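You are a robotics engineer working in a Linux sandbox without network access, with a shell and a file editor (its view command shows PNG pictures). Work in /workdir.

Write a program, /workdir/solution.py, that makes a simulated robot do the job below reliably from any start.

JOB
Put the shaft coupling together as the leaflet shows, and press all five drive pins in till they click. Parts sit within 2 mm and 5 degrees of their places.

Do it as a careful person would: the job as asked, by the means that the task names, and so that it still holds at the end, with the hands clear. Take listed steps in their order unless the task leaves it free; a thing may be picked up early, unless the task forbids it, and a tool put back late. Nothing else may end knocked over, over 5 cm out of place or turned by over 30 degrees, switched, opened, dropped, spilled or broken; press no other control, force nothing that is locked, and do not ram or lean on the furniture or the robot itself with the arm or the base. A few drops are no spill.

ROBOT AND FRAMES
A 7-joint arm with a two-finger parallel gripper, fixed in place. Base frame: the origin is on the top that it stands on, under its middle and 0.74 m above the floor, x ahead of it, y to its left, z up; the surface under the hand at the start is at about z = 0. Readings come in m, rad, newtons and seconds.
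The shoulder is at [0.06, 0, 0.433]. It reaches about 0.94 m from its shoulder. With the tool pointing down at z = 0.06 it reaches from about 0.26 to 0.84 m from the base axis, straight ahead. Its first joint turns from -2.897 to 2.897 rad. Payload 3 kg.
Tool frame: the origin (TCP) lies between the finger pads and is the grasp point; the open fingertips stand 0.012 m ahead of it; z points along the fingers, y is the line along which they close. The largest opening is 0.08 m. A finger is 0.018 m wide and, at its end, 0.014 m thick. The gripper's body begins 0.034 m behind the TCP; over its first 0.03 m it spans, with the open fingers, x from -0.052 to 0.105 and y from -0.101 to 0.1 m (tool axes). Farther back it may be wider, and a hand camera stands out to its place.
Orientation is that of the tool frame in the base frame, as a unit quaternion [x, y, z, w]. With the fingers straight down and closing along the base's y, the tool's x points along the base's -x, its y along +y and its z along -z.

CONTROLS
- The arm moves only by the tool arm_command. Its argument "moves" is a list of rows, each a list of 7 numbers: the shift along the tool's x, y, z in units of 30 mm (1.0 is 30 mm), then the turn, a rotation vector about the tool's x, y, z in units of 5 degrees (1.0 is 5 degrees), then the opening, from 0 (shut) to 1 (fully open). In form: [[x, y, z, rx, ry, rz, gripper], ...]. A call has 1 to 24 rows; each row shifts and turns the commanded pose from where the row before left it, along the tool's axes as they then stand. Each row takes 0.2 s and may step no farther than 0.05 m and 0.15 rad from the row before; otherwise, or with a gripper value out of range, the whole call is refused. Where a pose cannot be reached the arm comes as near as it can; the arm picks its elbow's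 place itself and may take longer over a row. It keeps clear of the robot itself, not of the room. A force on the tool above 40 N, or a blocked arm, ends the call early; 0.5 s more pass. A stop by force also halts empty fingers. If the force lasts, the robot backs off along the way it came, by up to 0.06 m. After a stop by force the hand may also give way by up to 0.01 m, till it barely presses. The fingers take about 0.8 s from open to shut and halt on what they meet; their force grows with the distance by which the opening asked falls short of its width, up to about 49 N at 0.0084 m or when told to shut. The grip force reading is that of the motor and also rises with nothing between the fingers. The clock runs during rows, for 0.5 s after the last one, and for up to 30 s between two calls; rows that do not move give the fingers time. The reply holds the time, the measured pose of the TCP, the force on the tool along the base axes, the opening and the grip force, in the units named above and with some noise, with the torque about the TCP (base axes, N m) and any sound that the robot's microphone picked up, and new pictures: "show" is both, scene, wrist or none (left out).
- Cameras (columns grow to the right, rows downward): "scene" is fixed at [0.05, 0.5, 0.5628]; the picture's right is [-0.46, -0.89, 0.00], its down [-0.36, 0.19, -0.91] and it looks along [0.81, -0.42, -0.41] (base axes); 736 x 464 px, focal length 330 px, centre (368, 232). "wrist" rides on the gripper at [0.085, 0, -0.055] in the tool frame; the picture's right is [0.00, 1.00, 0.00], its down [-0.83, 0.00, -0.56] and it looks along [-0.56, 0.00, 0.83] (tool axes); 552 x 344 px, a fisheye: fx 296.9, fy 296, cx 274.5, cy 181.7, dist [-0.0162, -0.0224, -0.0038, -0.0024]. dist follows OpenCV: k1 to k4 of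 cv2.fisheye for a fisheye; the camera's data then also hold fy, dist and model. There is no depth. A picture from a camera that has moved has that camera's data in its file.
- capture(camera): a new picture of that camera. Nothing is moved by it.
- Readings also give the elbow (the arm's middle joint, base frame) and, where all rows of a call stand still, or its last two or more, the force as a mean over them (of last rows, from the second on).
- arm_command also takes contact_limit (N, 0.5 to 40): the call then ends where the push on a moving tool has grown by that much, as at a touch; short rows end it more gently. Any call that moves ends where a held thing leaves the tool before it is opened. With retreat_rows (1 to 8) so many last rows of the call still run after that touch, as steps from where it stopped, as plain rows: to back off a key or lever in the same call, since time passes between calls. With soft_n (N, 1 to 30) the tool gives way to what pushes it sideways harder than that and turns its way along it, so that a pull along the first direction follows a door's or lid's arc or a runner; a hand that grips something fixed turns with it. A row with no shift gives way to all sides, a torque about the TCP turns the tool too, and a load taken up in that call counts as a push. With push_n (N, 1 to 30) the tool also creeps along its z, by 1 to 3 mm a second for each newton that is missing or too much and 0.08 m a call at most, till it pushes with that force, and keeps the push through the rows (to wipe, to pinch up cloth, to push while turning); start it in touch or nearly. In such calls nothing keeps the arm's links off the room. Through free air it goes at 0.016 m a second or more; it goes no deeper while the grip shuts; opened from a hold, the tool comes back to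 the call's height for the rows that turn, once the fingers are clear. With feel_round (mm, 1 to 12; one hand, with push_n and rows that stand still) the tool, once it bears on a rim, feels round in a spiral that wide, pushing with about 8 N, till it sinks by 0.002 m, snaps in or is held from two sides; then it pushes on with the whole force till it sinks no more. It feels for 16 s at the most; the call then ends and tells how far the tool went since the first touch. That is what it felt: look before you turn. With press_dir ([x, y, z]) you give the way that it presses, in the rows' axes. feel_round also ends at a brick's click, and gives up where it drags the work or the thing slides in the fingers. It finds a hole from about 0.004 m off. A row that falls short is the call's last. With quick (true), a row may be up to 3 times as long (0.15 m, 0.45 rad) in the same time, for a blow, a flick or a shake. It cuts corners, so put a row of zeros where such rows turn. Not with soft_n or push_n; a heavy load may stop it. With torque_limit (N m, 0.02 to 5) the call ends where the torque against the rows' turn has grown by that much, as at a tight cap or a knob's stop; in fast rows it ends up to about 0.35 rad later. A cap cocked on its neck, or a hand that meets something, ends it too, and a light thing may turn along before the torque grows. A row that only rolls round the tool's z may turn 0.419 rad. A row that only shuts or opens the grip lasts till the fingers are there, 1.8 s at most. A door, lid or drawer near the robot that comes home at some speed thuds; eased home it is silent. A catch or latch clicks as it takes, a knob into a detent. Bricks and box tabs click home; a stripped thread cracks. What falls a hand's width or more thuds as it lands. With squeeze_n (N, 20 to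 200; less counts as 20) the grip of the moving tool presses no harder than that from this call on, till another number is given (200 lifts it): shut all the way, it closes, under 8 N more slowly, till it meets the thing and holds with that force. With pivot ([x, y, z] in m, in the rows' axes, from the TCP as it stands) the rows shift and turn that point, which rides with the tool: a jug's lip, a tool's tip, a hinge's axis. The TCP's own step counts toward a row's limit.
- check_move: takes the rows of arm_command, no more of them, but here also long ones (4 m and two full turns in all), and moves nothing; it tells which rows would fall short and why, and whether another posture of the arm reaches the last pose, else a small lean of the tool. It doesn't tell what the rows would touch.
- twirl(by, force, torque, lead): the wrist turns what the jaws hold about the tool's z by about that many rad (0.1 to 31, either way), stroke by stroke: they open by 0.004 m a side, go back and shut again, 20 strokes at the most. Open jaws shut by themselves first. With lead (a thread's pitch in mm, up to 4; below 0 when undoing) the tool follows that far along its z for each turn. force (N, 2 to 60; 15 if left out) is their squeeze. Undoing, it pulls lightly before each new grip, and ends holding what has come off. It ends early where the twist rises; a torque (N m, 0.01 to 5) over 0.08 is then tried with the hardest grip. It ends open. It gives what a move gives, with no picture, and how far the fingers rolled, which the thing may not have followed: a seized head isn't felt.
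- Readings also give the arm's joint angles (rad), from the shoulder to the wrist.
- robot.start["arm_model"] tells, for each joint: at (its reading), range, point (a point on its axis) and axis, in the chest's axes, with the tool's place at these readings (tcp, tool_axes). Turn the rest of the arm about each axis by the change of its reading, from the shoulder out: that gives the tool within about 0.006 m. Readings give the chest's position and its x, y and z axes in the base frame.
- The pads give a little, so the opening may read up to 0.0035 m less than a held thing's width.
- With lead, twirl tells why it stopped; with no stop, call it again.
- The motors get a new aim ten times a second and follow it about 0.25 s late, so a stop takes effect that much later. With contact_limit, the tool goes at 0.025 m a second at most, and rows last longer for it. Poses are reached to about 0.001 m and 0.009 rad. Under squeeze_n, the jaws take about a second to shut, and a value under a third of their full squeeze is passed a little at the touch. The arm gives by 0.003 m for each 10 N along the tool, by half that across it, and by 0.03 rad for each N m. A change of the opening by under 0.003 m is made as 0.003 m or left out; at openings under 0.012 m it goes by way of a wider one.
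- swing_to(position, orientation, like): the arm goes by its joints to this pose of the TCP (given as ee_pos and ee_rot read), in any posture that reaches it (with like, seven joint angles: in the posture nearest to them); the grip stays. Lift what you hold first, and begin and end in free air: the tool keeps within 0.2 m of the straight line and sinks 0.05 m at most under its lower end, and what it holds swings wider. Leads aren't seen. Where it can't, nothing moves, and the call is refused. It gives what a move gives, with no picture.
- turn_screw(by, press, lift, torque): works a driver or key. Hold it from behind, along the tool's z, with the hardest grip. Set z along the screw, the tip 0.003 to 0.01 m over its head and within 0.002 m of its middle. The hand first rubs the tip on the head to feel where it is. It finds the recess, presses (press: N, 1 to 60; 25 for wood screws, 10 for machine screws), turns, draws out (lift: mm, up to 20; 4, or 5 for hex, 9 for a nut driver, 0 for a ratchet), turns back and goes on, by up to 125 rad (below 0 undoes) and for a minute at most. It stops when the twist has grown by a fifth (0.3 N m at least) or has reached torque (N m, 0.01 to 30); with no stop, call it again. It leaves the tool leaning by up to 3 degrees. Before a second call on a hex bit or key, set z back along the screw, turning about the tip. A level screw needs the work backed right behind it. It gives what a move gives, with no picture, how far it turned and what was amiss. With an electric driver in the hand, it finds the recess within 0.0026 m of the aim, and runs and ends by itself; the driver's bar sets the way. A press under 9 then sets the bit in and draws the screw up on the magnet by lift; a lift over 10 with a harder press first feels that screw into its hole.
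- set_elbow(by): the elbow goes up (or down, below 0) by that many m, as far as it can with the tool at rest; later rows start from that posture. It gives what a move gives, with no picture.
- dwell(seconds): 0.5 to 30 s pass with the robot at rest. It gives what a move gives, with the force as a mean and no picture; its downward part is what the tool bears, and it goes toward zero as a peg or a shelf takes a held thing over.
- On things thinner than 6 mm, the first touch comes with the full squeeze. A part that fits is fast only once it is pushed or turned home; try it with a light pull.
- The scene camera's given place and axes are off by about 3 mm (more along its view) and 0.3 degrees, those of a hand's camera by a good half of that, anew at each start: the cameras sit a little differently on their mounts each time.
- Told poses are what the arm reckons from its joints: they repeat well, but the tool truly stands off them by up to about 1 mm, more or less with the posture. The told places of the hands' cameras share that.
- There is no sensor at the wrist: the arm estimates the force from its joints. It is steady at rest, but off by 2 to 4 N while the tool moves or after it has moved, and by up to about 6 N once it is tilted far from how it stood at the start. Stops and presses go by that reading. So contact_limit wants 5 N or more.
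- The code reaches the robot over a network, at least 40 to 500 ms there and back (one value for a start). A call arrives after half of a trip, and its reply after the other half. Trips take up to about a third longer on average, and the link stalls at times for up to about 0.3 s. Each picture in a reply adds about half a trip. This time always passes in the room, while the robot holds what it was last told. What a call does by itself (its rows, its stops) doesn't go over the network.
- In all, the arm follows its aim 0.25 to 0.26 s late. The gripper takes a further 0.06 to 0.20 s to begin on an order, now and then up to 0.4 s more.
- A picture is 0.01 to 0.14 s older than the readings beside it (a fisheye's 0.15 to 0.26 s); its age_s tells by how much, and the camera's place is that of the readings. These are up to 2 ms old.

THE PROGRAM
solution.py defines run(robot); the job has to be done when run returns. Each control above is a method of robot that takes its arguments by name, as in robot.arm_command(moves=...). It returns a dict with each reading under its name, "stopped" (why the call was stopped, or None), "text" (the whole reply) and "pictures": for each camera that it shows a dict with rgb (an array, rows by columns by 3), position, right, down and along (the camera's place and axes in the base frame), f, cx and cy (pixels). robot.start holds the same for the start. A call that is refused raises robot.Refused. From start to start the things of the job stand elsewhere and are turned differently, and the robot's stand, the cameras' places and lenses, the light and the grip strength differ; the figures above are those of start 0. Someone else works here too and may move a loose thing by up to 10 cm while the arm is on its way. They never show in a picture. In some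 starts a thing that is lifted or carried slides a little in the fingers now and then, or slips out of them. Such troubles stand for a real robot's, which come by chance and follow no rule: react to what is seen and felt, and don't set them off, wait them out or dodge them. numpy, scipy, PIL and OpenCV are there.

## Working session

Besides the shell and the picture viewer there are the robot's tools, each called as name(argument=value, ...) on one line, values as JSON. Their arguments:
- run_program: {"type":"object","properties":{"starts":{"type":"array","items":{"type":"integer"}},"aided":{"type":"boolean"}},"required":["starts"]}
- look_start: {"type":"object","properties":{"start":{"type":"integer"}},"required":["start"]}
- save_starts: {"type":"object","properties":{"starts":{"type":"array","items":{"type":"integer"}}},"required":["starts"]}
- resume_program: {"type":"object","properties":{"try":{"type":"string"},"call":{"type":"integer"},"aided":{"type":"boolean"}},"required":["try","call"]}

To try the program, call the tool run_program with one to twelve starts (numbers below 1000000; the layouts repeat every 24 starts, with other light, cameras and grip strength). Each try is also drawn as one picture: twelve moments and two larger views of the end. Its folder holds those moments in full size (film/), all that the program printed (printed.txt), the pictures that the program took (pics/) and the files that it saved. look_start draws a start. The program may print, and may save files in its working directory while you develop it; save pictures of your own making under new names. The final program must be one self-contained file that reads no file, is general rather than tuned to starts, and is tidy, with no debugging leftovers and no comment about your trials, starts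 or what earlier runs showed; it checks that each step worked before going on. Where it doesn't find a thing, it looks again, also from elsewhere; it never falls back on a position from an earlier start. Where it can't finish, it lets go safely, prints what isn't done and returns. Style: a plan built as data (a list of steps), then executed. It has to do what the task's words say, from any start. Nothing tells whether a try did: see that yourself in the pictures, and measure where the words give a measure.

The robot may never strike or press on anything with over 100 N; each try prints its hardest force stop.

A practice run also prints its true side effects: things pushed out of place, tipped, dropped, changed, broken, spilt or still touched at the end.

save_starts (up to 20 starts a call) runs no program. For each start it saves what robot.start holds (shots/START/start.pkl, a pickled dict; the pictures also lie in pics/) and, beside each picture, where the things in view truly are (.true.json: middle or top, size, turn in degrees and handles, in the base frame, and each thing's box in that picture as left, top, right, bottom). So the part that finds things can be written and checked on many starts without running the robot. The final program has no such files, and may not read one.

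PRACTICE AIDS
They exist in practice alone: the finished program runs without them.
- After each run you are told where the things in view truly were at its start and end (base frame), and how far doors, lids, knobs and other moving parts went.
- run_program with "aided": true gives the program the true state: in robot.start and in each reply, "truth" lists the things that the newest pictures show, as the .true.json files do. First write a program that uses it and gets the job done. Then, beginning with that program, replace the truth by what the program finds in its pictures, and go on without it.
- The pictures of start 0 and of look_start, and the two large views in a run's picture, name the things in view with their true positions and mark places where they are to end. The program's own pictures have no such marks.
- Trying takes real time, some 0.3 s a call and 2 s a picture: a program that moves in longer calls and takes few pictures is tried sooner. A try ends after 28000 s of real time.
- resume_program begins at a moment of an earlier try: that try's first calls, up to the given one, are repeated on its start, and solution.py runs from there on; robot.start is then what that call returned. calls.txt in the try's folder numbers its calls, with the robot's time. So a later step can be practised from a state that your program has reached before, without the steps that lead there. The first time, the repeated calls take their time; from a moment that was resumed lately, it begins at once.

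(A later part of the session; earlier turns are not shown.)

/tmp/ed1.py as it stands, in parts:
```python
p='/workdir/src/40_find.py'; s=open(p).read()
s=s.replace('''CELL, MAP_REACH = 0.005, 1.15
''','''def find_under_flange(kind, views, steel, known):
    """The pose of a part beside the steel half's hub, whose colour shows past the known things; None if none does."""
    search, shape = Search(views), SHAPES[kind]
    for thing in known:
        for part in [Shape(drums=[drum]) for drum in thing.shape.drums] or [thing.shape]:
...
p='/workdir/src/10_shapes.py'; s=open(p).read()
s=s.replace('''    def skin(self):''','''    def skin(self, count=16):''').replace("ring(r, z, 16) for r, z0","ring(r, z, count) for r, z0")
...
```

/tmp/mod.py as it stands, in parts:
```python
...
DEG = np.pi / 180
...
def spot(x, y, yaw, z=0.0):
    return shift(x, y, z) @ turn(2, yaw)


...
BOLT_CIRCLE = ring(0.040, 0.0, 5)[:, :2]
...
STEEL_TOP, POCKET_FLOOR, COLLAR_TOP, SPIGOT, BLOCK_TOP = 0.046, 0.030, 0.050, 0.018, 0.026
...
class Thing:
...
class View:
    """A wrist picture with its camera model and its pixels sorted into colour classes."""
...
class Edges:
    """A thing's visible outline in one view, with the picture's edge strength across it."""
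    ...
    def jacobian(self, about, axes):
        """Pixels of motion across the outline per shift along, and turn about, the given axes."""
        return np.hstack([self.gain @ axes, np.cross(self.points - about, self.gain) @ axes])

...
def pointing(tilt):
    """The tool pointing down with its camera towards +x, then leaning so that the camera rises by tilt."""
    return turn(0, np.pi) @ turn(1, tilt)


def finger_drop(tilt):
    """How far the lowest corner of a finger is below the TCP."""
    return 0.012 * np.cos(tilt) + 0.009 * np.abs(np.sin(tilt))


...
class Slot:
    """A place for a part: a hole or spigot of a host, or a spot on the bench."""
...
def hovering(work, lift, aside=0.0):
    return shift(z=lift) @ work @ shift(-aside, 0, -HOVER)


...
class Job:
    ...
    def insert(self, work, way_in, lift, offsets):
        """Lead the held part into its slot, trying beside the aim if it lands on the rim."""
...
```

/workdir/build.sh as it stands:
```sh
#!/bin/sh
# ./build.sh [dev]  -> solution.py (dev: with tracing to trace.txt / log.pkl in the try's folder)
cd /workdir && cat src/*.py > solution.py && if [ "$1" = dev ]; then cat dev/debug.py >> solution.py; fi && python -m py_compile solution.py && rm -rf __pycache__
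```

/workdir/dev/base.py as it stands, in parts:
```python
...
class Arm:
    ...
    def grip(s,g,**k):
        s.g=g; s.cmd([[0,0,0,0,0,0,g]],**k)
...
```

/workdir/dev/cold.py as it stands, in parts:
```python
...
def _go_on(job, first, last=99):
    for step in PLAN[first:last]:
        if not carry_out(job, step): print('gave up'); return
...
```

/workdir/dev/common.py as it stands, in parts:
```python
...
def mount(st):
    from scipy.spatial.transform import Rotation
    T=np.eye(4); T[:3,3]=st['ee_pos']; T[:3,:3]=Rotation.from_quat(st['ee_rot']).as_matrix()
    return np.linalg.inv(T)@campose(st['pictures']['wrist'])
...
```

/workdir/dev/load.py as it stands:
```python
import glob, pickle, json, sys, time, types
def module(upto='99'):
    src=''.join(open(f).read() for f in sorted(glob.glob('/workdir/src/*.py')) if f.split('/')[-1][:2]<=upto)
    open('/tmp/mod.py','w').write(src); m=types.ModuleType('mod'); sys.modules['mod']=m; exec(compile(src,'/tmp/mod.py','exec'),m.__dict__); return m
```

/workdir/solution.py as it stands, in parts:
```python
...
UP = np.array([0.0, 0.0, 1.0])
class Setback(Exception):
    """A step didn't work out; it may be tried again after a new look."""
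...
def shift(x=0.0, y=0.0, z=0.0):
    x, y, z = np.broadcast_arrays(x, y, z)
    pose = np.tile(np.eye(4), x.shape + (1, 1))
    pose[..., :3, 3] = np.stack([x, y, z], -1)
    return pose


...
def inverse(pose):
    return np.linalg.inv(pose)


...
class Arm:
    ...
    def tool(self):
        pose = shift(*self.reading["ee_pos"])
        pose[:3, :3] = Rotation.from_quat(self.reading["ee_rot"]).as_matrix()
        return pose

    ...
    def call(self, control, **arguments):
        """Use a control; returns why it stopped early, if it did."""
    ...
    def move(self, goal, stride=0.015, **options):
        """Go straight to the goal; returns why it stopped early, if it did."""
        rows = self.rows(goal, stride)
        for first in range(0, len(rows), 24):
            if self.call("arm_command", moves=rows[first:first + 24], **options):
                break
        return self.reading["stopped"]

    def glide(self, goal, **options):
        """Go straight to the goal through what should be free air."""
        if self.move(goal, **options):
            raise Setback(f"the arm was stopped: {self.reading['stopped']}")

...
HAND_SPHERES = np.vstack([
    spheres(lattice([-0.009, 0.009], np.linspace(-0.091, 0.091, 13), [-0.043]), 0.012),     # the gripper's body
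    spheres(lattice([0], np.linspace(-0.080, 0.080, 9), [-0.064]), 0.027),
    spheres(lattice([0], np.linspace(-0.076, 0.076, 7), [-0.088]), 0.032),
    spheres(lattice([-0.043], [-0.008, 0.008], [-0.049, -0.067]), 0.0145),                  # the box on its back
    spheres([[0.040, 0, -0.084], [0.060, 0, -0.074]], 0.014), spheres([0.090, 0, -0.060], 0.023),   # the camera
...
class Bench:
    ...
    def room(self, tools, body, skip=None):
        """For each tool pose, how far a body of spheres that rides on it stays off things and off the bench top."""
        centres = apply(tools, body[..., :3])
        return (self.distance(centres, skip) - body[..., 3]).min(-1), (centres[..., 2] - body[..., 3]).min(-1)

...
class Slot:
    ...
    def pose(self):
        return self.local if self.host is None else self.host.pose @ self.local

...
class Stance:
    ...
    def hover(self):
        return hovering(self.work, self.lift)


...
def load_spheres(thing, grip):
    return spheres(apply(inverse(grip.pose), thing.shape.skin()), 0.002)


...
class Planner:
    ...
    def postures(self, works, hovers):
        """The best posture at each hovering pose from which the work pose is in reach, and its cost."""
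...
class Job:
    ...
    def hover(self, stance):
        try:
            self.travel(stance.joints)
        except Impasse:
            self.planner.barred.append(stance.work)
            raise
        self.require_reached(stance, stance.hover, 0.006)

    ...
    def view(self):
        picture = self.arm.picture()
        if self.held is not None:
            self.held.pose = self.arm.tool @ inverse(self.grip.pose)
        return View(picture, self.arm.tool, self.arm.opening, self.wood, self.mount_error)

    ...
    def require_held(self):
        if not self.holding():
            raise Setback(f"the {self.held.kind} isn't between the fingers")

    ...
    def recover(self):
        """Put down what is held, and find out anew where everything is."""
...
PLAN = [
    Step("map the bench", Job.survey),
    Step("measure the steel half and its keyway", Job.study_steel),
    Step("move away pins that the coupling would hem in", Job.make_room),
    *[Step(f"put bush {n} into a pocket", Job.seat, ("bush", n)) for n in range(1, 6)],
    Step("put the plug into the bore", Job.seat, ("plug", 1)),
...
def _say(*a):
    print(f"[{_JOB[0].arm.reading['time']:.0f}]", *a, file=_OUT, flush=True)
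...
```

```bash
cd /workdir; sed -n '/STEP 7/,$p' runs/042_start96/trace.txt | cut -c1-260
```

```text
[474] STEP 7 put bush 5 into a pocket
[474]    vias 1 0.1s
[494]   fit_level bush v18 sup 0.96 d [0.91 1.87 0.01] r [-0.  0. -0.] TRUE-ERR [ 0.24 -1.1   0.06] 
[494]   fit_level bush v18 sup 0.97 d [-0.88  0.42  0.01] r [-0. -0. -0.] TRUE-ERR [ 0.25 -1.1   0.06] 
[494] DRAG bush at [800.25 422.9   10.06] cost 5.7 tilt 30 opening 0.030
[519]   drawn to [781.56 406.2   10.06]
[519] PLAN w22 bush at [781.56 406.2   10.06] -> steel3 cost 4.7 (2.5,1.0) tilts -25,-25 q [ 0.51  1.22  0.    1.19  0.01  0.29 -0.02] [ 0.29  1.02  0.02  1.36  0.62  0.56 -1.38] 4.3s
[525]    vias 1 0.1s
[535]   fit_level bush v19 sup 0.48 d [5.87 1.71 0.04] r [-0.  0.  0.] TRUE-ERR [-5.61 -4.76  0.09] 
[535]   fit_level bush v19 sup 0.97 d [-0.57  0.32 -0.07] r [-0.  0.  0.] TRUE-ERR [-0.01 -1.48 -0.01] 
[545]   pick True 0.0208
[545]    vias 1 0.1s
[552]   measure_grip bush v20 sup 0.81 d [ 0.02 -0.49 -0.46] r [ 0.    0.14 -0.  ] TRUE-ERR [-0.17 -1.21  0.1 ] 
[552]   measure_grip bush v20 sup 0.82 d [ 0.64 -0.5  -1.03] r [ 0.    1.87 -0.  ] TRUE-ERR [-0.47 -1.96  0.35] 
[552]   fit_level steel v20 sup 0.91 d [-0.34 -0.22 -0.07] r [ 0.   -0.   -0.02] TRUE-ERR [-0.35 -0.78 -0.07] yaw -0.1 
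[560]     arm_command STOP stopped in row 7: TOUCH [] F [-1.2, 0.0, 2.0] at [792.7 275.5  68.9]
[566]   insert True way 8.1 off [-0.24 -0.22  0.58] F [3.0, -0.2, 2.7]
[572]   fit_seated bush v21 sup 1.00 d [0.03 0.05 0.36] r [-0.06  0.1   0.  ] TRUE-ERR [ 0.45 -1.01  0.34] 
[572] END cpu 34 real 320
```

```bash
cd /workdir; cat > /tmp/go9.py <<'E'
def _AFTER(job): _go_on(job, 9, 10)
E
./build.sh dev; cat dev/cold.py /tmp/go9.py >> solution.py; echo "_COLD = 98" >> solution.py
```

```text
(no output)
```

resume_program(try="037_start98", call=270, aided=true)

```text
start 98: the program ran to its end; ended at 747 s after 72 calls; force stops 0; side effects: none; picture: runs/043_start98/film.png
truly, at the start (base frame, m): steel coupling half middle [0.587, 0.093, 0.023], turned 136.0 degrees; centring plug middle [0.404, -0.007, 0.02], turned -150.0 degrees; alloy coupling half middle [0.219, -0.06, 0.019], turned 131.0 degrees; buffer bush middle [0.701, 0.275, 0.01], turned -171.0 degrees; buffer bush middle [0.491, -0.027, 0.01], turned -52.0 degrees; buffer bush middle [0.442, 0.383, 0.01], turned 53.0 degrees; buffer bush middle [0.437, 0.248, 0.01], turned 75.0 degrees; buffer bush middle [0.493, 0.061, 0.01], turned -180.0 degrees; drive pin middle [0.706, 0.125, 0.008], turned 134.0 degrees; drive pin middle [0.422, 0.093, 0.008], turned 69.0 degrees; drive pin middle [0.385, -0.081, 0.008], turned 139.0 degrees; drive pin middle [0.381, 0.059, 0.008], turned 48.0 degrees; drive pin middle [0.455, -0.278, 0.008], turned 22.0 degrees; shaft coupling leaflet middle [0.728, -0.135, 0.133], turned -135.0 degrees; pin block middle [0.417, -0.191, 0.013], turned -135.0 degrees
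truly, at the end (base frame, m): steel coupling half middle [0.587, 0.093, 0.023], turned 136.0 degrees; centring plug middle [0.587, 0.094, 0.048], turned -115.0 degrees; alloy coupling half middle [0.587, 0.094, 0.069], turned 136.0 degrees; buffer bush middle [0.604, 0.129, 0.04], turned -176.0 degrees; buffer bush middle [0.558, 0.121, 0.04], turned -36.0 degrees; buffer bush middle [0.626, 0.088, 0.04], turned 20.0 degrees; buffer bush middle [0.551, 0.075, 0.04], turned 173.0 degrees; drive pin middle [0.706, 0.125, 0.008], turned 134.0 degrees; drive pin middle [0.422, 0.093, 0.008], turned 69.0 degrees; drive pin middle [0.385, -0.081, 0.008], turned 139.0 degrees; drive pin middle [0.381, 0.059, 0.008], turned 48.0 degrees; drive pin middle [0.455, -0.278, 0.008], turned 22.0 degrees; shaft coupling leaflet middle [0.728, -0.135, 0.133], turned -135.0 degrees; pin block middle [0.417, -0.191, 0.013], turned -135.0 degrees
```

```bash
cd /workdir; sed -n '/stock plug/,$p' runs/043_start98/trace.txt | cut -c1-260; sed -i 's/^_COLD = 98/_COLD = 101/' solution.py
```

```text
[693]   stock plug [0]
[693] map 6s steel(0.587,0.093) alloy(0.543,-0.008) block(0.417,-0.193) pinL(0.383,0.058) pinL(0.386,-0.083) pinL(0.424,0.092) pinL(0.455,-0.280) pinL(0.707,0.122) posts 33 leaflet True
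[693] STEP 9 put the alloy half on, keyway over keyway
[710]   fit_level alloy v19 sup 0.92 d [ 0.54 -0.89 -1.45] r [ 3.39 -0.34  1.95] TRUE-ERR [ 0.36 -0.84 -0.34] yaw 68.9 
[710] PLAN w46 alloy at [543.36  -8.84  40.66] -> steel0 cost 0.7 (0.3,0.0) tilts 19,0 q [-0.02  0.46 -0.07  2.37  1.24  0.47  0.01] [ 0.19  0.45 -0.02  2.26  0.02  0.43  1.63] 0.2s
[716]   fit_level alloy v20 sup 0.84 d [-0.31 -0.39  0.18] r [-0.36  0.32 -0.07] TRUE-ERR [ 0.05 -1.24 -0.16] yaw 0.0 
[716]   fit_level alloy v20 sup 0.84 d [-0.31 -0.39  0.18] r [-0.36  0.32 -0.07] TRUE-ERR [ 0.05 -1.24 -0.16] yaw 0.0 
[726]   pick True 0.0456
[732]   measure_grip alloy v21 sup 0.31 d [ 0.77 -0.17  0.32] r [-0.01 -0.45 -0.94] TRUE-ERR [ 0.42 -0.1   5.31] yaw 3.4 
[732]   measure_grip alloy v21 sup 0.87 d [ 0.02 -0.49  5.55] r [-0.   -0.19  2.36] TRUE-ERR [ 0.13 -0.9   0.09] yaw 0.1 
[732]   fit_level steel v21 sup 1.00 d [-0.05  0.08  0.02] r [-0.  0.  0.] TRUE-ERR [ 0.02 -0.22  0.02] yaw -0.3 
[742]   insert True way 18.0 off [-0.03  0.35 -0.04] F [-0.7, -3.0, -1.0]
[747]   fit_seated alloy v22 sup 0.92 d [ 0.31 -0.38 -0.59] r [-0.49 -0.19  0.11] TRUE-ERR [ 0.34 -1.59 -0.48] yaw -0.2 
[747] END cpu 25 real 110
```

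resume_program(try="037_start101", call=190, aided=true)

```text
start 101: the program ran to its end; ended at 579 s after 73 calls; force stops 0; side effects: none; picture: runs/044_start101/film.png
truly, at the start (base frame, m): steel coupling half middle [0.313, 0.407, 0.023], turned 146.0 degrees; centring plug middle [0.18, 0.4, 0.02], turned 142.0 degrees; alloy coupling half middle [0.237, 0.228, 0.019], turned 9.0 degrees; buffer bush middle [0.265, 0.737, 0.01], turned 38.0 degrees; buffer bush middle [0.392, 0.542, 0.01], turned 124.0 degrees; buffer bush middle [0.152, 0.63, 0.01], turned 162.0 degrees; buffer bush middle [0.391, 0.59, 0.01], turned -3.0 degrees; buffer bush middle [0.247, 0.674, 0.01], turned -34.0 degrees; drive pin middle [0.267, 0.532, 0.008], turned -134.0 degrees; drive pin middle [0.198, 0.498, 0.008], turned 121.0 degrees; drive pin middle [0.451, 0.362, 0.008], turned 131.0 degrees; drive pin middle [0.335, 0.192, 0.008], turned 36.0 degrees; drive pin middle [0.433, 0.06, 0.008], turned -118.0 degrees; shaft coupling leaflet middle [0.579, 0.4, 0.133], turned -90.0 degrees; pin block middle [0.38, 0.16, 0.013], turned -90.0 degrees
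truly, at the end (base frame, m): steel coupling half middle [0.313, 0.407, 0.023], turned 147.0 degrees; centring plug middle [0.313, 0.407, 0.048], turned 139.0 degrees; alloy coupling half middle [0.313, 0.407, 0.069], turned 147.0 degrees; buffer bush middle [0.353, 0.409, 0.04], turned -157.0 degrees; buffer bush middle [0.282, 0.382, 0.04], turned 131.0 degrees; buffer bush middle [0.324, 0.446, 0.04], turned 140.0 degrees; buffer bush middle [0.327, 0.37, 0.04], turned -7.0 degrees; buffer bush middle [0.28, 0.429, 0.04], turned -49.0 degrees; drive pin middle [0.267, 0.532, 0.008], turned -134.0 degrees; drive pin middle [0.198, 0.498, 0.008], turned 121.0 degrees; drive pin middle [0.451, 0.362, 0.008], turned 131.0 degrees; drive pin middle [0.335, 0.192, 0.008], turned 36.0 degrees; drive pin middle [0.433, 0.06, 0.008], turned -118.0 degrees; shaft coupling leaflet middle [0.579, 0.4, 0.133], turned -90.0 degrees; pin block middle [0.38, 0.16, 0.013], turned -90.0 degrees
```

```bash
cd /workdir; sed -n '/stock plug/,$p' runs/044_start101/trace.txt | cut -c1-260
```

```text
[528]   stock plug [0]
[528] map 7s steel(0.314,0.407) alloy(0.286,0.313) block(0.381,0.159) pinL(0.198,0.498) pinL(0.268,0.531) pinL(0.454,0.362) pinL(0.335,0.193) pinL(0.434,0.060) posts 29 leaflet True
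[528] STEP 9 put the alloy half on, keyway over keyway
[544]   fit_level alloy v19 sup 0.90 d [-0.14 -0.48 -0.8 ] r [ 1.41  2.98 -0.36] TRUE-ERR [-0.23 -0.53 -0.14] yaw -72.2 
[544] PLAN w46 alloy at [285.77 312.47  43.86] -> steel0 cost 1.5 (0.0,0.3) tilts 16,45 q [ 0.94  0.33 -0.01  2.53  0.06  0.56 -0.25] [ 1.24  0.51  0.04  2.21 -0.97  0.99 -0.48] 1.1s
[549]   fit_level alloy v20 sup 0.98 d [ 0.24 -0.03  0.11] r [ 0.26  0.   -0.11] TRUE-ERR [ 0.   -0.56 -0.03] yaw -0.8 
[549]   fit_level alloy v20 sup 0.98 d [ 0.24 -0.03  0.11] r [ 0.26  0.   -0.11] TRUE-ERR [ 0.   -0.56 -0.03] yaw -0.8 
[560]   pick True 0.0455
[564]   measure_grip alloy v21 sup 0.73 d [0.18 0.25 0.44] r [ 0.   -0.04  0.14] TRUE-ERR [-0.48 -0.51  0.15] yaw -0.4 
[564]   measure_grip alloy v21 sup 0.75 d [0.18 0.25 0.44] r [ 0.   -0.04  0.14] TRUE-ERR [-0.48 -0.51  0.14] yaw -0.4 
[564]   fit_level steel v21 sup 1.00 d [-0.71  0.16  0.15] r [0.  0.  0.1] TRUE-ERR [-0.16 -0.28  0.15] yaw -0.4 
[574]   insert True way 18.0 off [ 0.09 -0.07  0.7 ] F [-1.2, -2.8, -1.6]
[579]   fit_seated alloy v22 sup 0.93 d [ 0.56 -0.03 -0.39] r [0.2  0.45 0.09] TRUE-ERR [ 0.4  -0.32 -0.14] yaw -0.3 
[579] END cpu 26 real 109
```

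```bash
cd /workdir; cat > dev/drop_alloy.py <<'E'

# ===== dev only: let go of the alloy half near the coupling, to practise finding it again =====
_RNG = []; _place0 = Job.place; _DROPS = [0]
def _place(self, stance, slot, spin):
    if not _RNG: _RNG.append(np.random.default_rng(int(abs(self.steel.pose[0, 3]) * 1e6) + _SEED))
    rng = _RNG[0]
    if slot.host is None or self.held.kind != 'alloy' or _DROPS[0] >= _N: return _place0(self, stance, slot, spin)
    self.hover(stance); self.require_held()
    load = load_spheres(self.held, self.grip); low = _LOW[_DROPS[0] % len(_LOW)]
    for _ in range(50):
        r, az = rng.uniform(0.005, 0.125), rng.uniform(0, 2 * np.pi); d = np.array([np.cos(az), np.sin(az), 0])
        above = shift(*r * d) @ stance.hover
        at = shift(z=0.078 - (above @ inverse(self.grip.pose))[2, 3]) @ above if low else above
        way = np.array([above, at, shift(*0.03 * d) @ at, shift(*-0.03 * d) @ at])
        if self.bench.room(way, np.vstack([HAND_SPHERES, load]), self.held)[0].min() > 0.004 and self.planner.postures(way[2:3], way[:1])[1][0] < 4: break
    else: return _place0(self, stance, slot, spin)
    _DROPS[0] += 1; speed = rng.choice([0.0, 0.01, 0.02])
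    self.arm.glide(above); self.arm.glide(shift(*speed * 1.5 * d) @ at)
    step = self.arm.tool[:3, :3].T @ (-d * speed) / 0.03
    self.arm.jaws = 0.75
    self.arm.call('arm_command', moves=[[*step, 0, 0, 0, 0.75]] * 2 + [[0] * 6 + [0.75]] * 3)
    self.arm.move(shift(z=0.08) @ self.arm.tool); self.view()
    x = [t for t in self.arm.reading['truth'] if t['name'].startswith('alloy')]
    _say('FAULT', 'low' if low else 'high', f'z {(at @ inverse(self.grip.pose))[2, 3]:.3f} r {r:.3f} speed {speed * 5:.2f} ->', [(round(float(np.linalg.norm(np.array(t['centre'][:2]) - self.steel.pose[:2, 3])), 3), t['centre'][2], t['tilt']) for t in x])
    self.held = None
    raise Setback('dropped on purpose')
Job.place = _place
_carry1 = carry_out
def carry_out(job, step):
    if PLAN.index(step) > 9: raise SystemExit
    _say('STEP', PLAN.index(step), step.words); fails = 0
    for attempt in range(30):
        try:
            if attempt: job.recover()
            if attempt: step.action(job, *step.arguments)
            else: return _first(job, step)
            return True
        except Setback as e:
            fails = 0 if 'purpose' in str(e) else fails + 1
            if fails > 2: _say('GAVE UP'); raise SystemExit
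def _first(job, step):
    if PLAN.index(step) == 9: _LOG.append(('nine', job.arm.reading['time']))
    global ATTEMPTS
    if PLAN.index(step) < 9: return _carry1(job, step)
    ATTEMPTS = 1
    if _carry1(job, step): return True
    raise Setback('purpose')
_N = 8; _LOW = (True, True, True, True, False, False, False, False); _SEED = 0
E
./build.sh dev; cat dev/drop_alloy.py >> solution.py; python -m py_compile solution.py
```

```text
(no output)
```

run_program(starts=[25,28,33,41], aided=true)

```text
start 25: the program ran to its end; ended at 1031 s after 559 calls; force stops 0; side effects: none; picture: runs/045_start25/film.png
truly, at the start (base frame, m): steel coupling half middle [0.627, 0.287, 0.023], turned -78.0 degrees; centring plug middle [0.364, -0.087, 0.02], turned 69.0 degrees; alloy coupling half middle [0.193, -0.052, 0.019], turned 45.0 degrees; buffer bush middle [0.688, 0.176, 0.01], turned -50.0 degrees; buffer bush middle [0.561, -0.034, 0.01], turned -79.0 degrees; buffer bush middle [0.498, 0.059, 0.01], turned -42.0 degrees; buffer bush middle [0.294, 0.033, 0.01], turned -100.0 degrees; buffer bush middle [0.437, 0.002, 0.01], turned -66.0 degrees; drive pin middle [0.67, 0.034, 0.008], turned -7.0 degrees; drive pin middle [0.492, -0.221, 0.008], turned 26.0 degrees; drive pin middle [0.405, -0.276, 0.008], turned -32.0 degrees; drive pin middle [0.268, -0.004, 0.008], turned -158.0 degrees; drive pin middle [0.548, -0.091, 0.008], turned 62.0 degrees; shaft coupling leaflet middle [0.692, -0.197, 0.133], turned -135.0 degrees; pin block middle [0.382, -0.226, 0.013], turned -135.0 degrees
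truly, at the end (base frame, m): steel coupling half middle [0.628, 0.286, 0.023], turned -78.0 degrees; centring plug middle [0.627, 0.286, 0.048], turned 114.0 degrees; alloy coupling half middle [0.627, 0.286, 0.069], turned -78.0 degrees; buffer bush middle [0.667, 0.282, 0.04], turned -37.0 degrees; buffer bush middle [0.636, 0.247, 0.04], turned -48.0 degrees; buffer bush middle [0.644, 0.323, 0.04], turned -22.0 degrees; buffer bush middle [0.598, 0.313, 0.04], turned -32.0 degrees; drive pin middle [0.67, 0.034, 0.008], turned -7.0 degrees; paint marker middle [1.016, 0.113, 0.007], turned -160.0 degrees
put the alloy half on, keyway over keyway: dropped on purpose

start 28: the program ran to its end; ended at 1048 s after 588 calls; force stops 0; side effects: none; picture: runs/045_start28/film.png
truly, at the start (base frame, m): steel coupling half middle [0.413, 0.374, 0.023], turned -176.0 degrees; centring plug middle [0.308, 0.285, 0.02], turned -137.0 degrees; alloy coupling half middle [0.213, 0.036, 0.019], turned -103.0 degrees; buffer bush middle [0.157, 0.51, 0.01], turned 176.0 degrees; buffer bush middle [0.458, 0.624, 0.01], turned -133.0 degrees; buffer bush middle [0.235, 0.33, 0.01], turned -87.0 degrees; buffer bush middle [0.323, 0.525, 0.01], turned -27.0 degrees; buffer bush middle [0.335, 0.654, 0.01], turned -167.0 degrees; drive pin middle [0.263, 0.158, 0.008], turned -39.0 degrees; drive pin middle [0.303, 0.437, 0.008], turned 24.0 degrees; drive pin middle [0.195, 0.257, 0.008], turned -114.0 degrees; drive pin middle [0.527, 0.038, 0.008], turned -14.0 degrees; drive pin middle [0.367, 0.04, 0.008], turned -103.0 degrees; shaft coupling leaflet middle [0.611, 0.335, 0.133], turned -94.0 degrees; pin block middle [0.43, 0.11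, 0.013], turned -90.0 degrees
truly, at the end (base frame, m): steel coupling half middle [0.413, 0.374, 0.023], turned -176.0 degrees; centring plug middle [0.413, 0.374, 0.048], turned -135.0 degrees; alloy coupling half middle [0.413, 0.374, 0.069], turned -177.0 degrees; buffer bush middle [0.398, 0.411, 0.04], turned 147.0 degrees; buffer bush middle [0.373, 0.371, 0.04], turned -136.0 degrees; buffer bush middle [0.403, 0.336, 0.04], turned -106.0 degrees; buffer bush middle [0.443, 0.4, 0.04], turned -43.0 degrees; drive pin middle [0.263, 0.158, 0.008], turned -39.0 degrees; drive pin middle [0.303, 0.437, 0.008], turned 24.0 degrees; drive pin middle [0.195, 0.257, 0.008], turned -114.0 degrees; drive pin middle [0.367, 0.04, 0.008], turned -103.0 degrees; shaft coupling leaflet middle [0.627, 0.336, 0.133], turned -92.0 degrees; pin block middle [0.429, 0.105, 0.013], turned -90.0 degrees
put the alloy half on, keyway over keyway: dropped on purpose

start 33: the program ran to its end; ended at 1051 s after 545 calls; force stops 0; side effects: none; picture: runs/045_start33/film.png
truly, at the start (base frame, m): steel coupling half middle [0.474, 0.268, 0.023], turned 86.0 degrees; centring plug middle [0.605, 0.179, 0.02], turned -47.0 degrees; alloy coupling half middle [0.868, 0.127, 0.019], turned -114.0 degrees; buffer bush middle [0.411, 0.377, 0.01], turned -46.0 degrees; buffer bush middle [0.209, 0.212, 0.01], turned 22.0 degrees; buffer bush middle [0.305, -0.018, 0.01], turned 77.0 degrees; buffer bush middle [0.213, 0.335, 0.01], turned -97.0 degrees; buffer bush middle [0.277, 0.133, 0.01], turned -153.0 degrees; drive pin middle [0.488, 0.131, 0.008], turned -140.0 degrees; drive pin middle [0.723, 0.188, 0.008], turned -38.0 degrees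; drive pin middle [0.627, 0.384, 0.008], turned 84.0 degrees; drive pin middle [0.621, 0.305, 0.008], turned -70.0 degrees; drive pin middle [0.747, 0.267, 0.008], turned 47.0 degrees; shaft coupling leaflet middle [0.469, 0.517, 0.133], turned -1.0 degrees; pin block middle [0.762, 0.345, 0.013], turned 4.0 degrees
truly, at the end (base frame, m): steel coupling half middle [0.474, 0.268, 0.023], turned 86.0 degrees; centring plug middle [0.474, 0.267, 0.048], turned -18.0 degrees; alloy coupling half middle [0.551, 0.415, 0.025], turned -145.0 degrees; buffer bush middle [0.477, 0.307, 0.04], turned -59.0 degrees; buffer bush middle [0.449, 0.237, 0.04], turned -118.0 degrees; buffer bush middle [0.495, 0.234, 0.04], turned 101.0 degrees; buffer bush middle [0.437, 0.283, 0.04], turned -131.0 degrees; buffer bush middle [0.513, 0.277, 0.04], turned -161.0 degrees; drive pin middle [0.422, 0.018, 0.008], turned 25.0 degrees; drive pin middle [0.629, 0.384, 0.008], turned 98.0 degrees; drive pin middle [0.619, 0.304, 0.008], turned -136.0 degrees; shaft coupling leaflet middle [0.47, 0.533, 0.133], turned 2.0 degrees; pin block middle [0.762, 0.344, 0.013], turned 4.0 degrees
put the alloy half on, keyway over keyway: dropped on purpose

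start 41: the program ran to its end; ended at 981 s after 461 calls; force stops 0; side effects: none; picture: runs/045_start41/film.png
truly, at the start (base frame, m): steel coupling half middle [0.399, 0.384, 0.023], turned 9.0 degrees; centring plug middle [0.167, 0.331, 0.02], turned 13.0 degrees; alloy coupling half middle [0.246, 0.131, 0.019], turned 99.0 degrees; buffer bush middle [0.303, 0.643, 0.01], turned -86.0 degrees; buffer bush middle [0.403, 0.725, 0.01], turned 109.0 degrees; buffer bush middle [0.2, 0.488, 0.01], turned 124.0 degrees; buffer bush middle [0.446, 0.536, 0.01], turned -82.0 degrees; buffer bush middle [0.266, 0.366, 0.01], turned 24.0 degrees; drive pin middle [0.337, 0.01, 0.008], turned -92.0 degrees; drive pin middle [0.39, -0.017, 0.008], turned -92.0 degrees; drive pin middle [0.507, 0.004, 0.008], turned -64.0 degrees; drive pin middle [0.315, 0.25, 0.008], turned -166.0 degrees; drive pin middle [0.497, 0.134, 0.008], turned -37.0 degrees; shaft coupling leaflet middle [0.614, 0.506, 0.133], turned -86.0 degrees; pin block middle [0.43, 0.16, 0.013], turned -90.0 degrees
truly, at the end (base frame, m): steel coupling half middle [0.399, 0.384, 0.023], turned 9.0 degrees; centring plug middle [0.399, 0.384, 0.048], turned 13.0 degrees; alloy coupling half middle [0.187, 0.382, 0.019], turned -134.0 degrees; buffer bush middle [0.418, 0.349, 0.04], turned -105.0 degrees; buffer bush middle [0.371, 0.356, 0.04], turned -81.0 degrees; buffer bush middle [0.405, 0.424, 0.04], turned 104.0 degrees; buffer bush middle [0.439, 0.391, 0.04], turned -91.0 degrees; buffer bush middle [0.363, 0.402, 0.04], turned 23.0 degrees; drive pin middle [0.337, 0.01, 0.008], turned -92.0 degrees; drive pin middle [0.39, -0.017, 0.008], turned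 -92.0 degrees; drive pin middle [0.507, 0.004, 0.008], turned -64.0 degrees; drive pin middle [0.315, 0.25, 0.008], turned -166.0 degrees; drive pin middle [0.497, 0.134, 0.008], turned -37.0 degrees; pin block middle [0.43, 0.156, 0.013], turned -90.0 degrees; shaft coupling leaflet middle [0.617, 0.507, 0.133], turned -85.0 degrees
put the alloy half on, keyway over keyway: dropped on purpose
```

```bash
cd /workdir; for d in runs/045_*; do echo == $d; sed -n '/STEP 9/,$p' $d/trace.txt | grep "FAULT\|SETBACK\|GAVE\|END\|DRAG\|Error\|STOP" | grep -v purpose | cut -c1-200; done
```

```text
== runs/045_start25
[269] FAULT low z 0.078 r 0.058 speed 0.10 -> [(0.099, 0.044, 29)]
[347] FAULT low z 0.078 r 0.094 speed 0.05 -> [(0.121, 0.019, 0)]
[464] FAULT low z 0.078 r 0.025 speed 0.05 -> [(0.116, 0.019, 0)]
[550] FAULT low z 0.078 r 0.078 speed 0.00 -> [(0.101, 0.042, 28)]
[631] FAULT high z 0.127 r 0.070 speed 0.10 -> [(0.127, 0.019, 0)]
[744] FAULT high z 0.127 r 0.054 speed 0.10 -> [(0.105, 0.042, 27)]
[826] FAULT high z 0.126 r 0.085 speed 0.00 -> [(0.102, 0.043, 28)]
[905] FAULT high z 0.125 r 0.073 speed 0.00 -> [(0.099, 0.043, 29)]
[1031] END cpu 141 real 776
== runs/045_start28
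[261] FAULT low z 0.078 r 0.008 speed 0.05 -> [(0.088, 0.047, 34)]
[346] FAULT low z 0.078 r 0.101 speed 0.05 -> [(0.111, 0.035, 18)]
[458] FAULT low z 0.078 r 0.072 speed 0.10 -> [(0.108, 0.041, 26)]
[537] FAULT low z 0.078 r 0.090 speed 0.00 -> [(0.1, 0.043, 28)]
[617] FAULT high z 0.121 r 0.080 speed 0.00 -> [(0.118, 0.019, 0)]
[726] FAULT high z 0.127 r 0.053 speed 0.05 -> [(0.087, 0.048, 36)]
[806] FAULT high z 0.125 r 0.089 speed 0.10 -> [(0.132, 0.019, 0)]
[890] FAULT high z 0.126 r 0.077 speed 0.00 -> [(0.091, 0.046, 32)]
[1009]     arm_command STOP stopped in row 14: TOUCH [] F [0.2, 1.0, -1.8] at [412.9 374.1  88.7]
[1048] END cpu 140 real 801
== runs/045_start33
[283] FAULT low z 0.078 r 0.108 speed 0.05 -> [(0.121, 0.019, 0)]
[356]     arm_command STOP stopped in row 5: the held thing left the tool [] F [0.3, 0.7, -2.8] at [364.4 215.5  64.9]
[356] !! SETBACK in pick the arm was stopped: stopped in row 5: the held thing left the tool; the commanded pose is now the measured one
[480] FAULT low z 0.078 r 0.097 speed 0.10 -> [(0.129, 0.019, 0)]
[561] FAULT low z 0.078 r 0.035 speed 0.00 -> [(0.103, 0.042, 28)]
[642] FAULT low z 0.078 r 0.105 speed 0.05 -> [(0.117, 0.019, 0)]
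[750]     arm_command STOP stopped in row 4: the held thing left the tool [] F [-0.6, -1.5, -2.8] at [356.  278.   64.4]
[750] !! SETBACK in pick the arm was stopped: stopped in row 4: the held thing left the tool; the commanded pose is now the measured one
[831] FAULT high z 0.127 r 0.023 speed 0.00 -> [(0.167, 0.025, 162)]
[1051] !! SETBACK in pick the alloy isn't between the fingers
[1051] GAVE UP
[1051] END cpu 149 real 757
== runs/045_start41
[316] FAULT low z 0.078 r 0.117 speed 0.00 -> [(0.119, 0.019, 0)]
[410] FAULT low z 0.078 r 0.053 speed 0.00 -> [(0.099, 0.043, 29)]
[540] FAULT low z 0.078 r 0.076 speed 0.00 -> [(0.091, 0.046, 33)]
[633] FAULT low z 0.078 r 0.122 speed 0.10 -> [(0.136, 0.019, 0)]
[746] FAULT high z 0.124 r 0.043 speed 0.00 -> [(0.212, 0.019, 180)]
[981] GAVE UP
[981] END cpu 122 real 678
```

```bash
cd /workdir; python - <<'E'
import pickle,re
for r in ('045_start28','045_start33','045_start41'):
    L=pickle.load(open(f'runs/{r}/log.pkl','rb')); last=None; print(r)
    for e in L:
        if e[0]=='pic':
            x=[(t['centre'][:2],t['yaw']) for t in e[2]['truth'] if t['name'].startswith('shaft')]
            a=[(t['centre'],t['tilt']) for t in e[2]['truth'] if t['name'].startswith('alloy')]
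            if x:
                if last is None or x!=last[1]: print('  pic',e[1],'(last seen',last and last[0],')',x,a)
                last=(e[1],x)
    del L
E
for r in 28 33 41; do echo $r; grep "FAULT\|fit_level alloy\|PLAN w46" runs/045_start$r/trace.txt | awk '/FAULT/{print $1,$2,$3,$(NF-2),$(NF-1),$NF} /PLAN/{print $1,"PLAN",$6,$7,$8,$9,$10,$11,$12,$13,$14,$15} /fit_level/{if($4!=l)printf "%s ",$4; l=$4}'; done
```

```text
045_start28
  pic 2 (last seen None ) [([0.611, 0.335], -94.0)] [([0.213, 0.036, 0.019], 0)]
  pic 44 (last seen 43 ) [([0.624, 0.336], -92.0)] [([0.464, 0.276, 0.035], 18)]
  pic 108 (last seen 107 ) [([0.627, 0.336], -92.0)] [([0.494, 0.404, 0.048], 36)]
045_start33
  pic 3 (last seen None ) [([0.469, 0.517], -1.0)] [([0.868, 0.127, 0.019], 0)]
  pic 119 (last seen 118 ) [([0.47, 0.533], 2.0)] [([0.551, 0.415, 0.025], 162)]
045_start41
  pic 3 (last seen None ) [([0.614, 0.506], -86.0)] [([0.246, 0.131, 0.019], 0)]
  pic 45 (last seen 44 ) [([0.616, 0.507], -85.0)] [([0.489, 0.341, 0.043], 29)]
  pic 64 (last seen 63 ) [([0.617, 0.507], -85.0)] [([0.49, 0.391, 0.046], 33)]
28
v29 [238] PLAN [212.7 34.94 18.59] -> steel0 cost 2.2 (0.6,0.3) tilts 45,45
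v30 [261] FAULT low [(0.088, 0.047, 34)]
v42 [321] PLAN [426.14 287.27 46.73] -> steel0 cost 0.7 (0.3,0.0) tilts 27,0
v43 [346] FAULT low [(0.111, 0.035, 18)]
v61 [432] PLAN [464.26 275.97 34.97] -> steel0 cost 0.8 (0.6,0.0) tilts -2,0
v62 [458] FAULT low [(0.108, 0.041, 26)]
v74 [514] PLAN [359.64 280.17 41.35] -> steel0 cost 1.0 (0.1,0.0) tilts 4,30
v75 [537] FAULT low [(0.1, 0.043, 28)]
v87 [595] PLAN [332.92 312.87 42.89] -> steel0 cost 1.1 (0.2,0.0) tilts 2,30
v88 [617] FAULT high [(0.118, 0.019, 0)]
v106 [704] PLAN [378.46 487.19 19.25] -> steel0 cost 0.3 (0.2,0.0) tilts -0,0
v107 [726] FAULT high [(0.087, 0.048, 36)]
v119 [785] PLAN [493.04 403.22 48.02] -> steel0 cost 2.4 (1.3,0.3) tilts 21,-15
v120 [806] FAULT high [(0.132, 0.019, 0)]
v132 [867] PLAN [326.58 272.52 19.06] -> steel0 cost 0.5 (0.4,0.0) tilts 0,0
v133 [890] FAULT high [(0.091, 0.046, 32)]
v151 [980] PLAN [434.63 285.45 45.53] -> steel0 cost 0.7 (0.3,0.0) tilts 28,0
v152 v155 [1018] PLAN [412.74 373.32 68.6 ] -> steel0 cost 0.0 (0.0,0.0) tilts
33
v29 [248] PLAN [867. 127.01 19.15] -> steel0 cost 1.6 (0.3,0.0) tilts 30,30
v30 [283] FAULT low [(0.121, 0.019, 0)]
v42 [344] PLAN [365.02 215.05 19.17] -> steel0 cost 0.7 (0.5,0.0) tilts 0,0
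v43 v60 [453] PLAN [364.14 216.25 18.73] -> steel0 cost 0.7 (0.5,0.0) tilts 0,0
v61 [480] FAULT low [(0.129, 0.019, 0)]
v73 [538] PLAN [589.63 212.96 19.22] -> steel0 cost 0.1 (0.0,0.0) tilts -0,-0
v74 [561] FAULT low [(0.103, 0.042, 28)]
v86 [614] PLAN [473.1 164.89 42.54] -> steel0 cost 0.7 (0.3,0.0) tilts 18,-0
v87 [642] FAULT low [(0.117, 0.019, 0)]
v105 [738] PLAN [356.01 278.67 19.25] -> steel0 cost 0.3 (0.3,0.0) tilts -0,-0
v106 v117 [808] PLAN [350.43 276.66 19.24] -> steel0 cost 0.3 (0.2,0.0) tilts -0,-0
v118 [831] FAULT high [(0.167, 0.025, 162)]
v130 v147 v158 [1039] PLAN [551.36 406.67 49.81] -> steel0 cost 0.5 (0.3,0.0) tilts 17,-0
v159 41
v30 [288] PLAN [245.96 130.74 18.87] -> steel0 cost 1.5 (0.1,0.3) tilts 45,45
v31 [316] FAULT low [(0.119, 0.019, 0)]
v43 [382] PLAN [392.82 501.02 18.93] -> steel0 cost 0.3 (0.2,0.0) tilts 0,0
v44 [410] FAULT low [(0.099, 0.043, 29)]
v62 [511] PLAN [488.15 340.81 43.25] -> steel0 cost 1.7 (1.4,0.0) tilts 17,0
v63 [540] FAULT low [(0.091, 0.046, 33)]
v75 [606] PLAN [489.04 390.56 45.84] -> steel0 cost 2.3 (1.2,0.3) tilts 16,-15
v76 [633] FAULT low [(0.136, 0.019, 0)]
v88 [714] PLAN [457.01 506.37 18.85] -> steel0 cost 1.9 (0.9,0.3) tilts -15,-15
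v89 [746] FAULT high [(0.212, 0.019, 180)]
v107 v118 v129 
```

```bash
cd /workdir; export OMP_NUM_THREADS=1; cat > /tmp/t55.py <<'E'
import sys; sys.path.insert(0,'/workdir/dev')
from common import *
m=module('70'); globals().update({k:v for k,v in m.__dict__.items() if not k.startswith('__')})
st=pickle.load(open('/workdir/shots/98/start.pkl','rb')); M=mount(st); pic=st['pictures']['wrist']
def view(tool):
    C=tool@M; p=dict(pic); p.update(position=C[:3,3],right=C[:3,0],down=C[:3,1],along=C[:3,2]); return View(p,tool,0.046,np.array([.2,.5]),np.zeros(6))
def info(tool,grip,yaw):
    steel=Thing('steel',spot(.5,0,yaw)); things=[Thing('bush',steel.pose@shift(x,y,POCKET_FLOOR),Slot(None,steel)) for x,y in BOLT_CIRCLE]+[Thing('plug',steel.pose@shift(z=STEEL_TOP-SPIGOT)),Thing('alloy',tool@inverse(grip))]
    e=Edges(view(tool),steel,things,3)
    if len(e.points)<5: return 0,np.full(3,9.)
    J=e.jacobian(steel.middle,np.eye(3))[:,[0,1,2,5]]; H=J.T@J/1.5**2+np.diag(1/np.array([.0035,.0035,.0005,2*DEG])**2); s=np.sqrt(np.diag(np.linalg.inv(H)))
    return len(e.points),np.array([s[0]*1e3,s[1]*1e3,s[3]/DEG])
for tilt in (-25,-15,0,15,30,45):
    g=shift(z=0.021+finger_drop(tilt*DEG))@pointing(tilt*DEG); work=spot(.5,0,0,COLLAR_TOP)@g; out=[]
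    for name,tool in [('old',hovering(work,0.032,0.05))]+[(f'{a}',shift(-a,0,0.032)@work) for a in (0.04,0.05,0.06,0.07,0.08,0.09)]:
        r=[info(tool,g,y*DEG) for y in (0,18,36,54)]; out.append(f'{name}:{min(x[0] for x in r)} {np.max([x[1] for x in r],0)}')
    print(tilt,*out)
E
python /tmp/t55.py
```

```text
-25 old:66 [0.42 0.16 2.  ] 0.04:36 [0.38 0.12 2.  ] 0.05:38 [0.44 0.12 2.  ] 0.06:37 [0.48 0.12 2.  ] 0.07:38 [0.47 0.13 2.  ] 0.08:46 [0.4  0.14 2.  ] 0.09:47 [0.37 0.15 2.  ]
-15 old:48 [0.45 0.15 2.  ] 0.04:42 [0.3  0.11 2.  ] 0.05:40 [0.39 0.12 2.  ] 0.06:40 [0.42 0.12 2.  ] 0.07:38 [0.45 0.13 2.  ] 0.08:40 [0.4  0.13 2.  ] 0.09:44 [0.33 0.14 2.  ]
0 old:53 [0.33 0.14 2.  ] 0.04:52 [0.21 0.12 2.  ] 0.05:48 [0.28 0.12 2.  ] 0.06:44 [0.35 0.12 2.  ] 0.07:42 [0.39 0.12 2.  ] 0.08:42 [0.37 0.13 2.  ] 0.09:44 [0.31 0.13 2.  ]
15 old:78 [0.2  0.14 2.  ] 0.04:67 [0.18 0.14 2.  ] 0.05:73 [0.18 0.13 2.  ] 0.06:61 [0.24 0.13 2.  ] 0.07:56 [0.28 0.12 2.  ] 0.08:54 [0.29 0.12 2.  ] 0.09:52 [0.28 0.13 2.  ]
30 old:75 [0.26 0.15 2.  ] 0.04:61 [0.23 0.16 2.  ] 0.05:67 [0.24 0.15 2.  ] 0.06:73 [0.24 0.14 2.  ] 0.07:79 [0.24 0.14 2.  ] 0.08:84 [0.23 0.13 2.  ] 0.09:80 [0.24 0.13 2.  ]
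45 old:73 [0.31 0.16 2.  ] 0.04:55 [0.3 0.2 2. ] 0.05:61 [0.32 0.18 2.  ] 0.06:67 [0.33 0.17 2.  ] 0.07:73 [0.32 0.16 2.  ] 0.08:79 [0.31 0.15 2.  ] 0.09:85 [0.29 0.15 2.  ]
```

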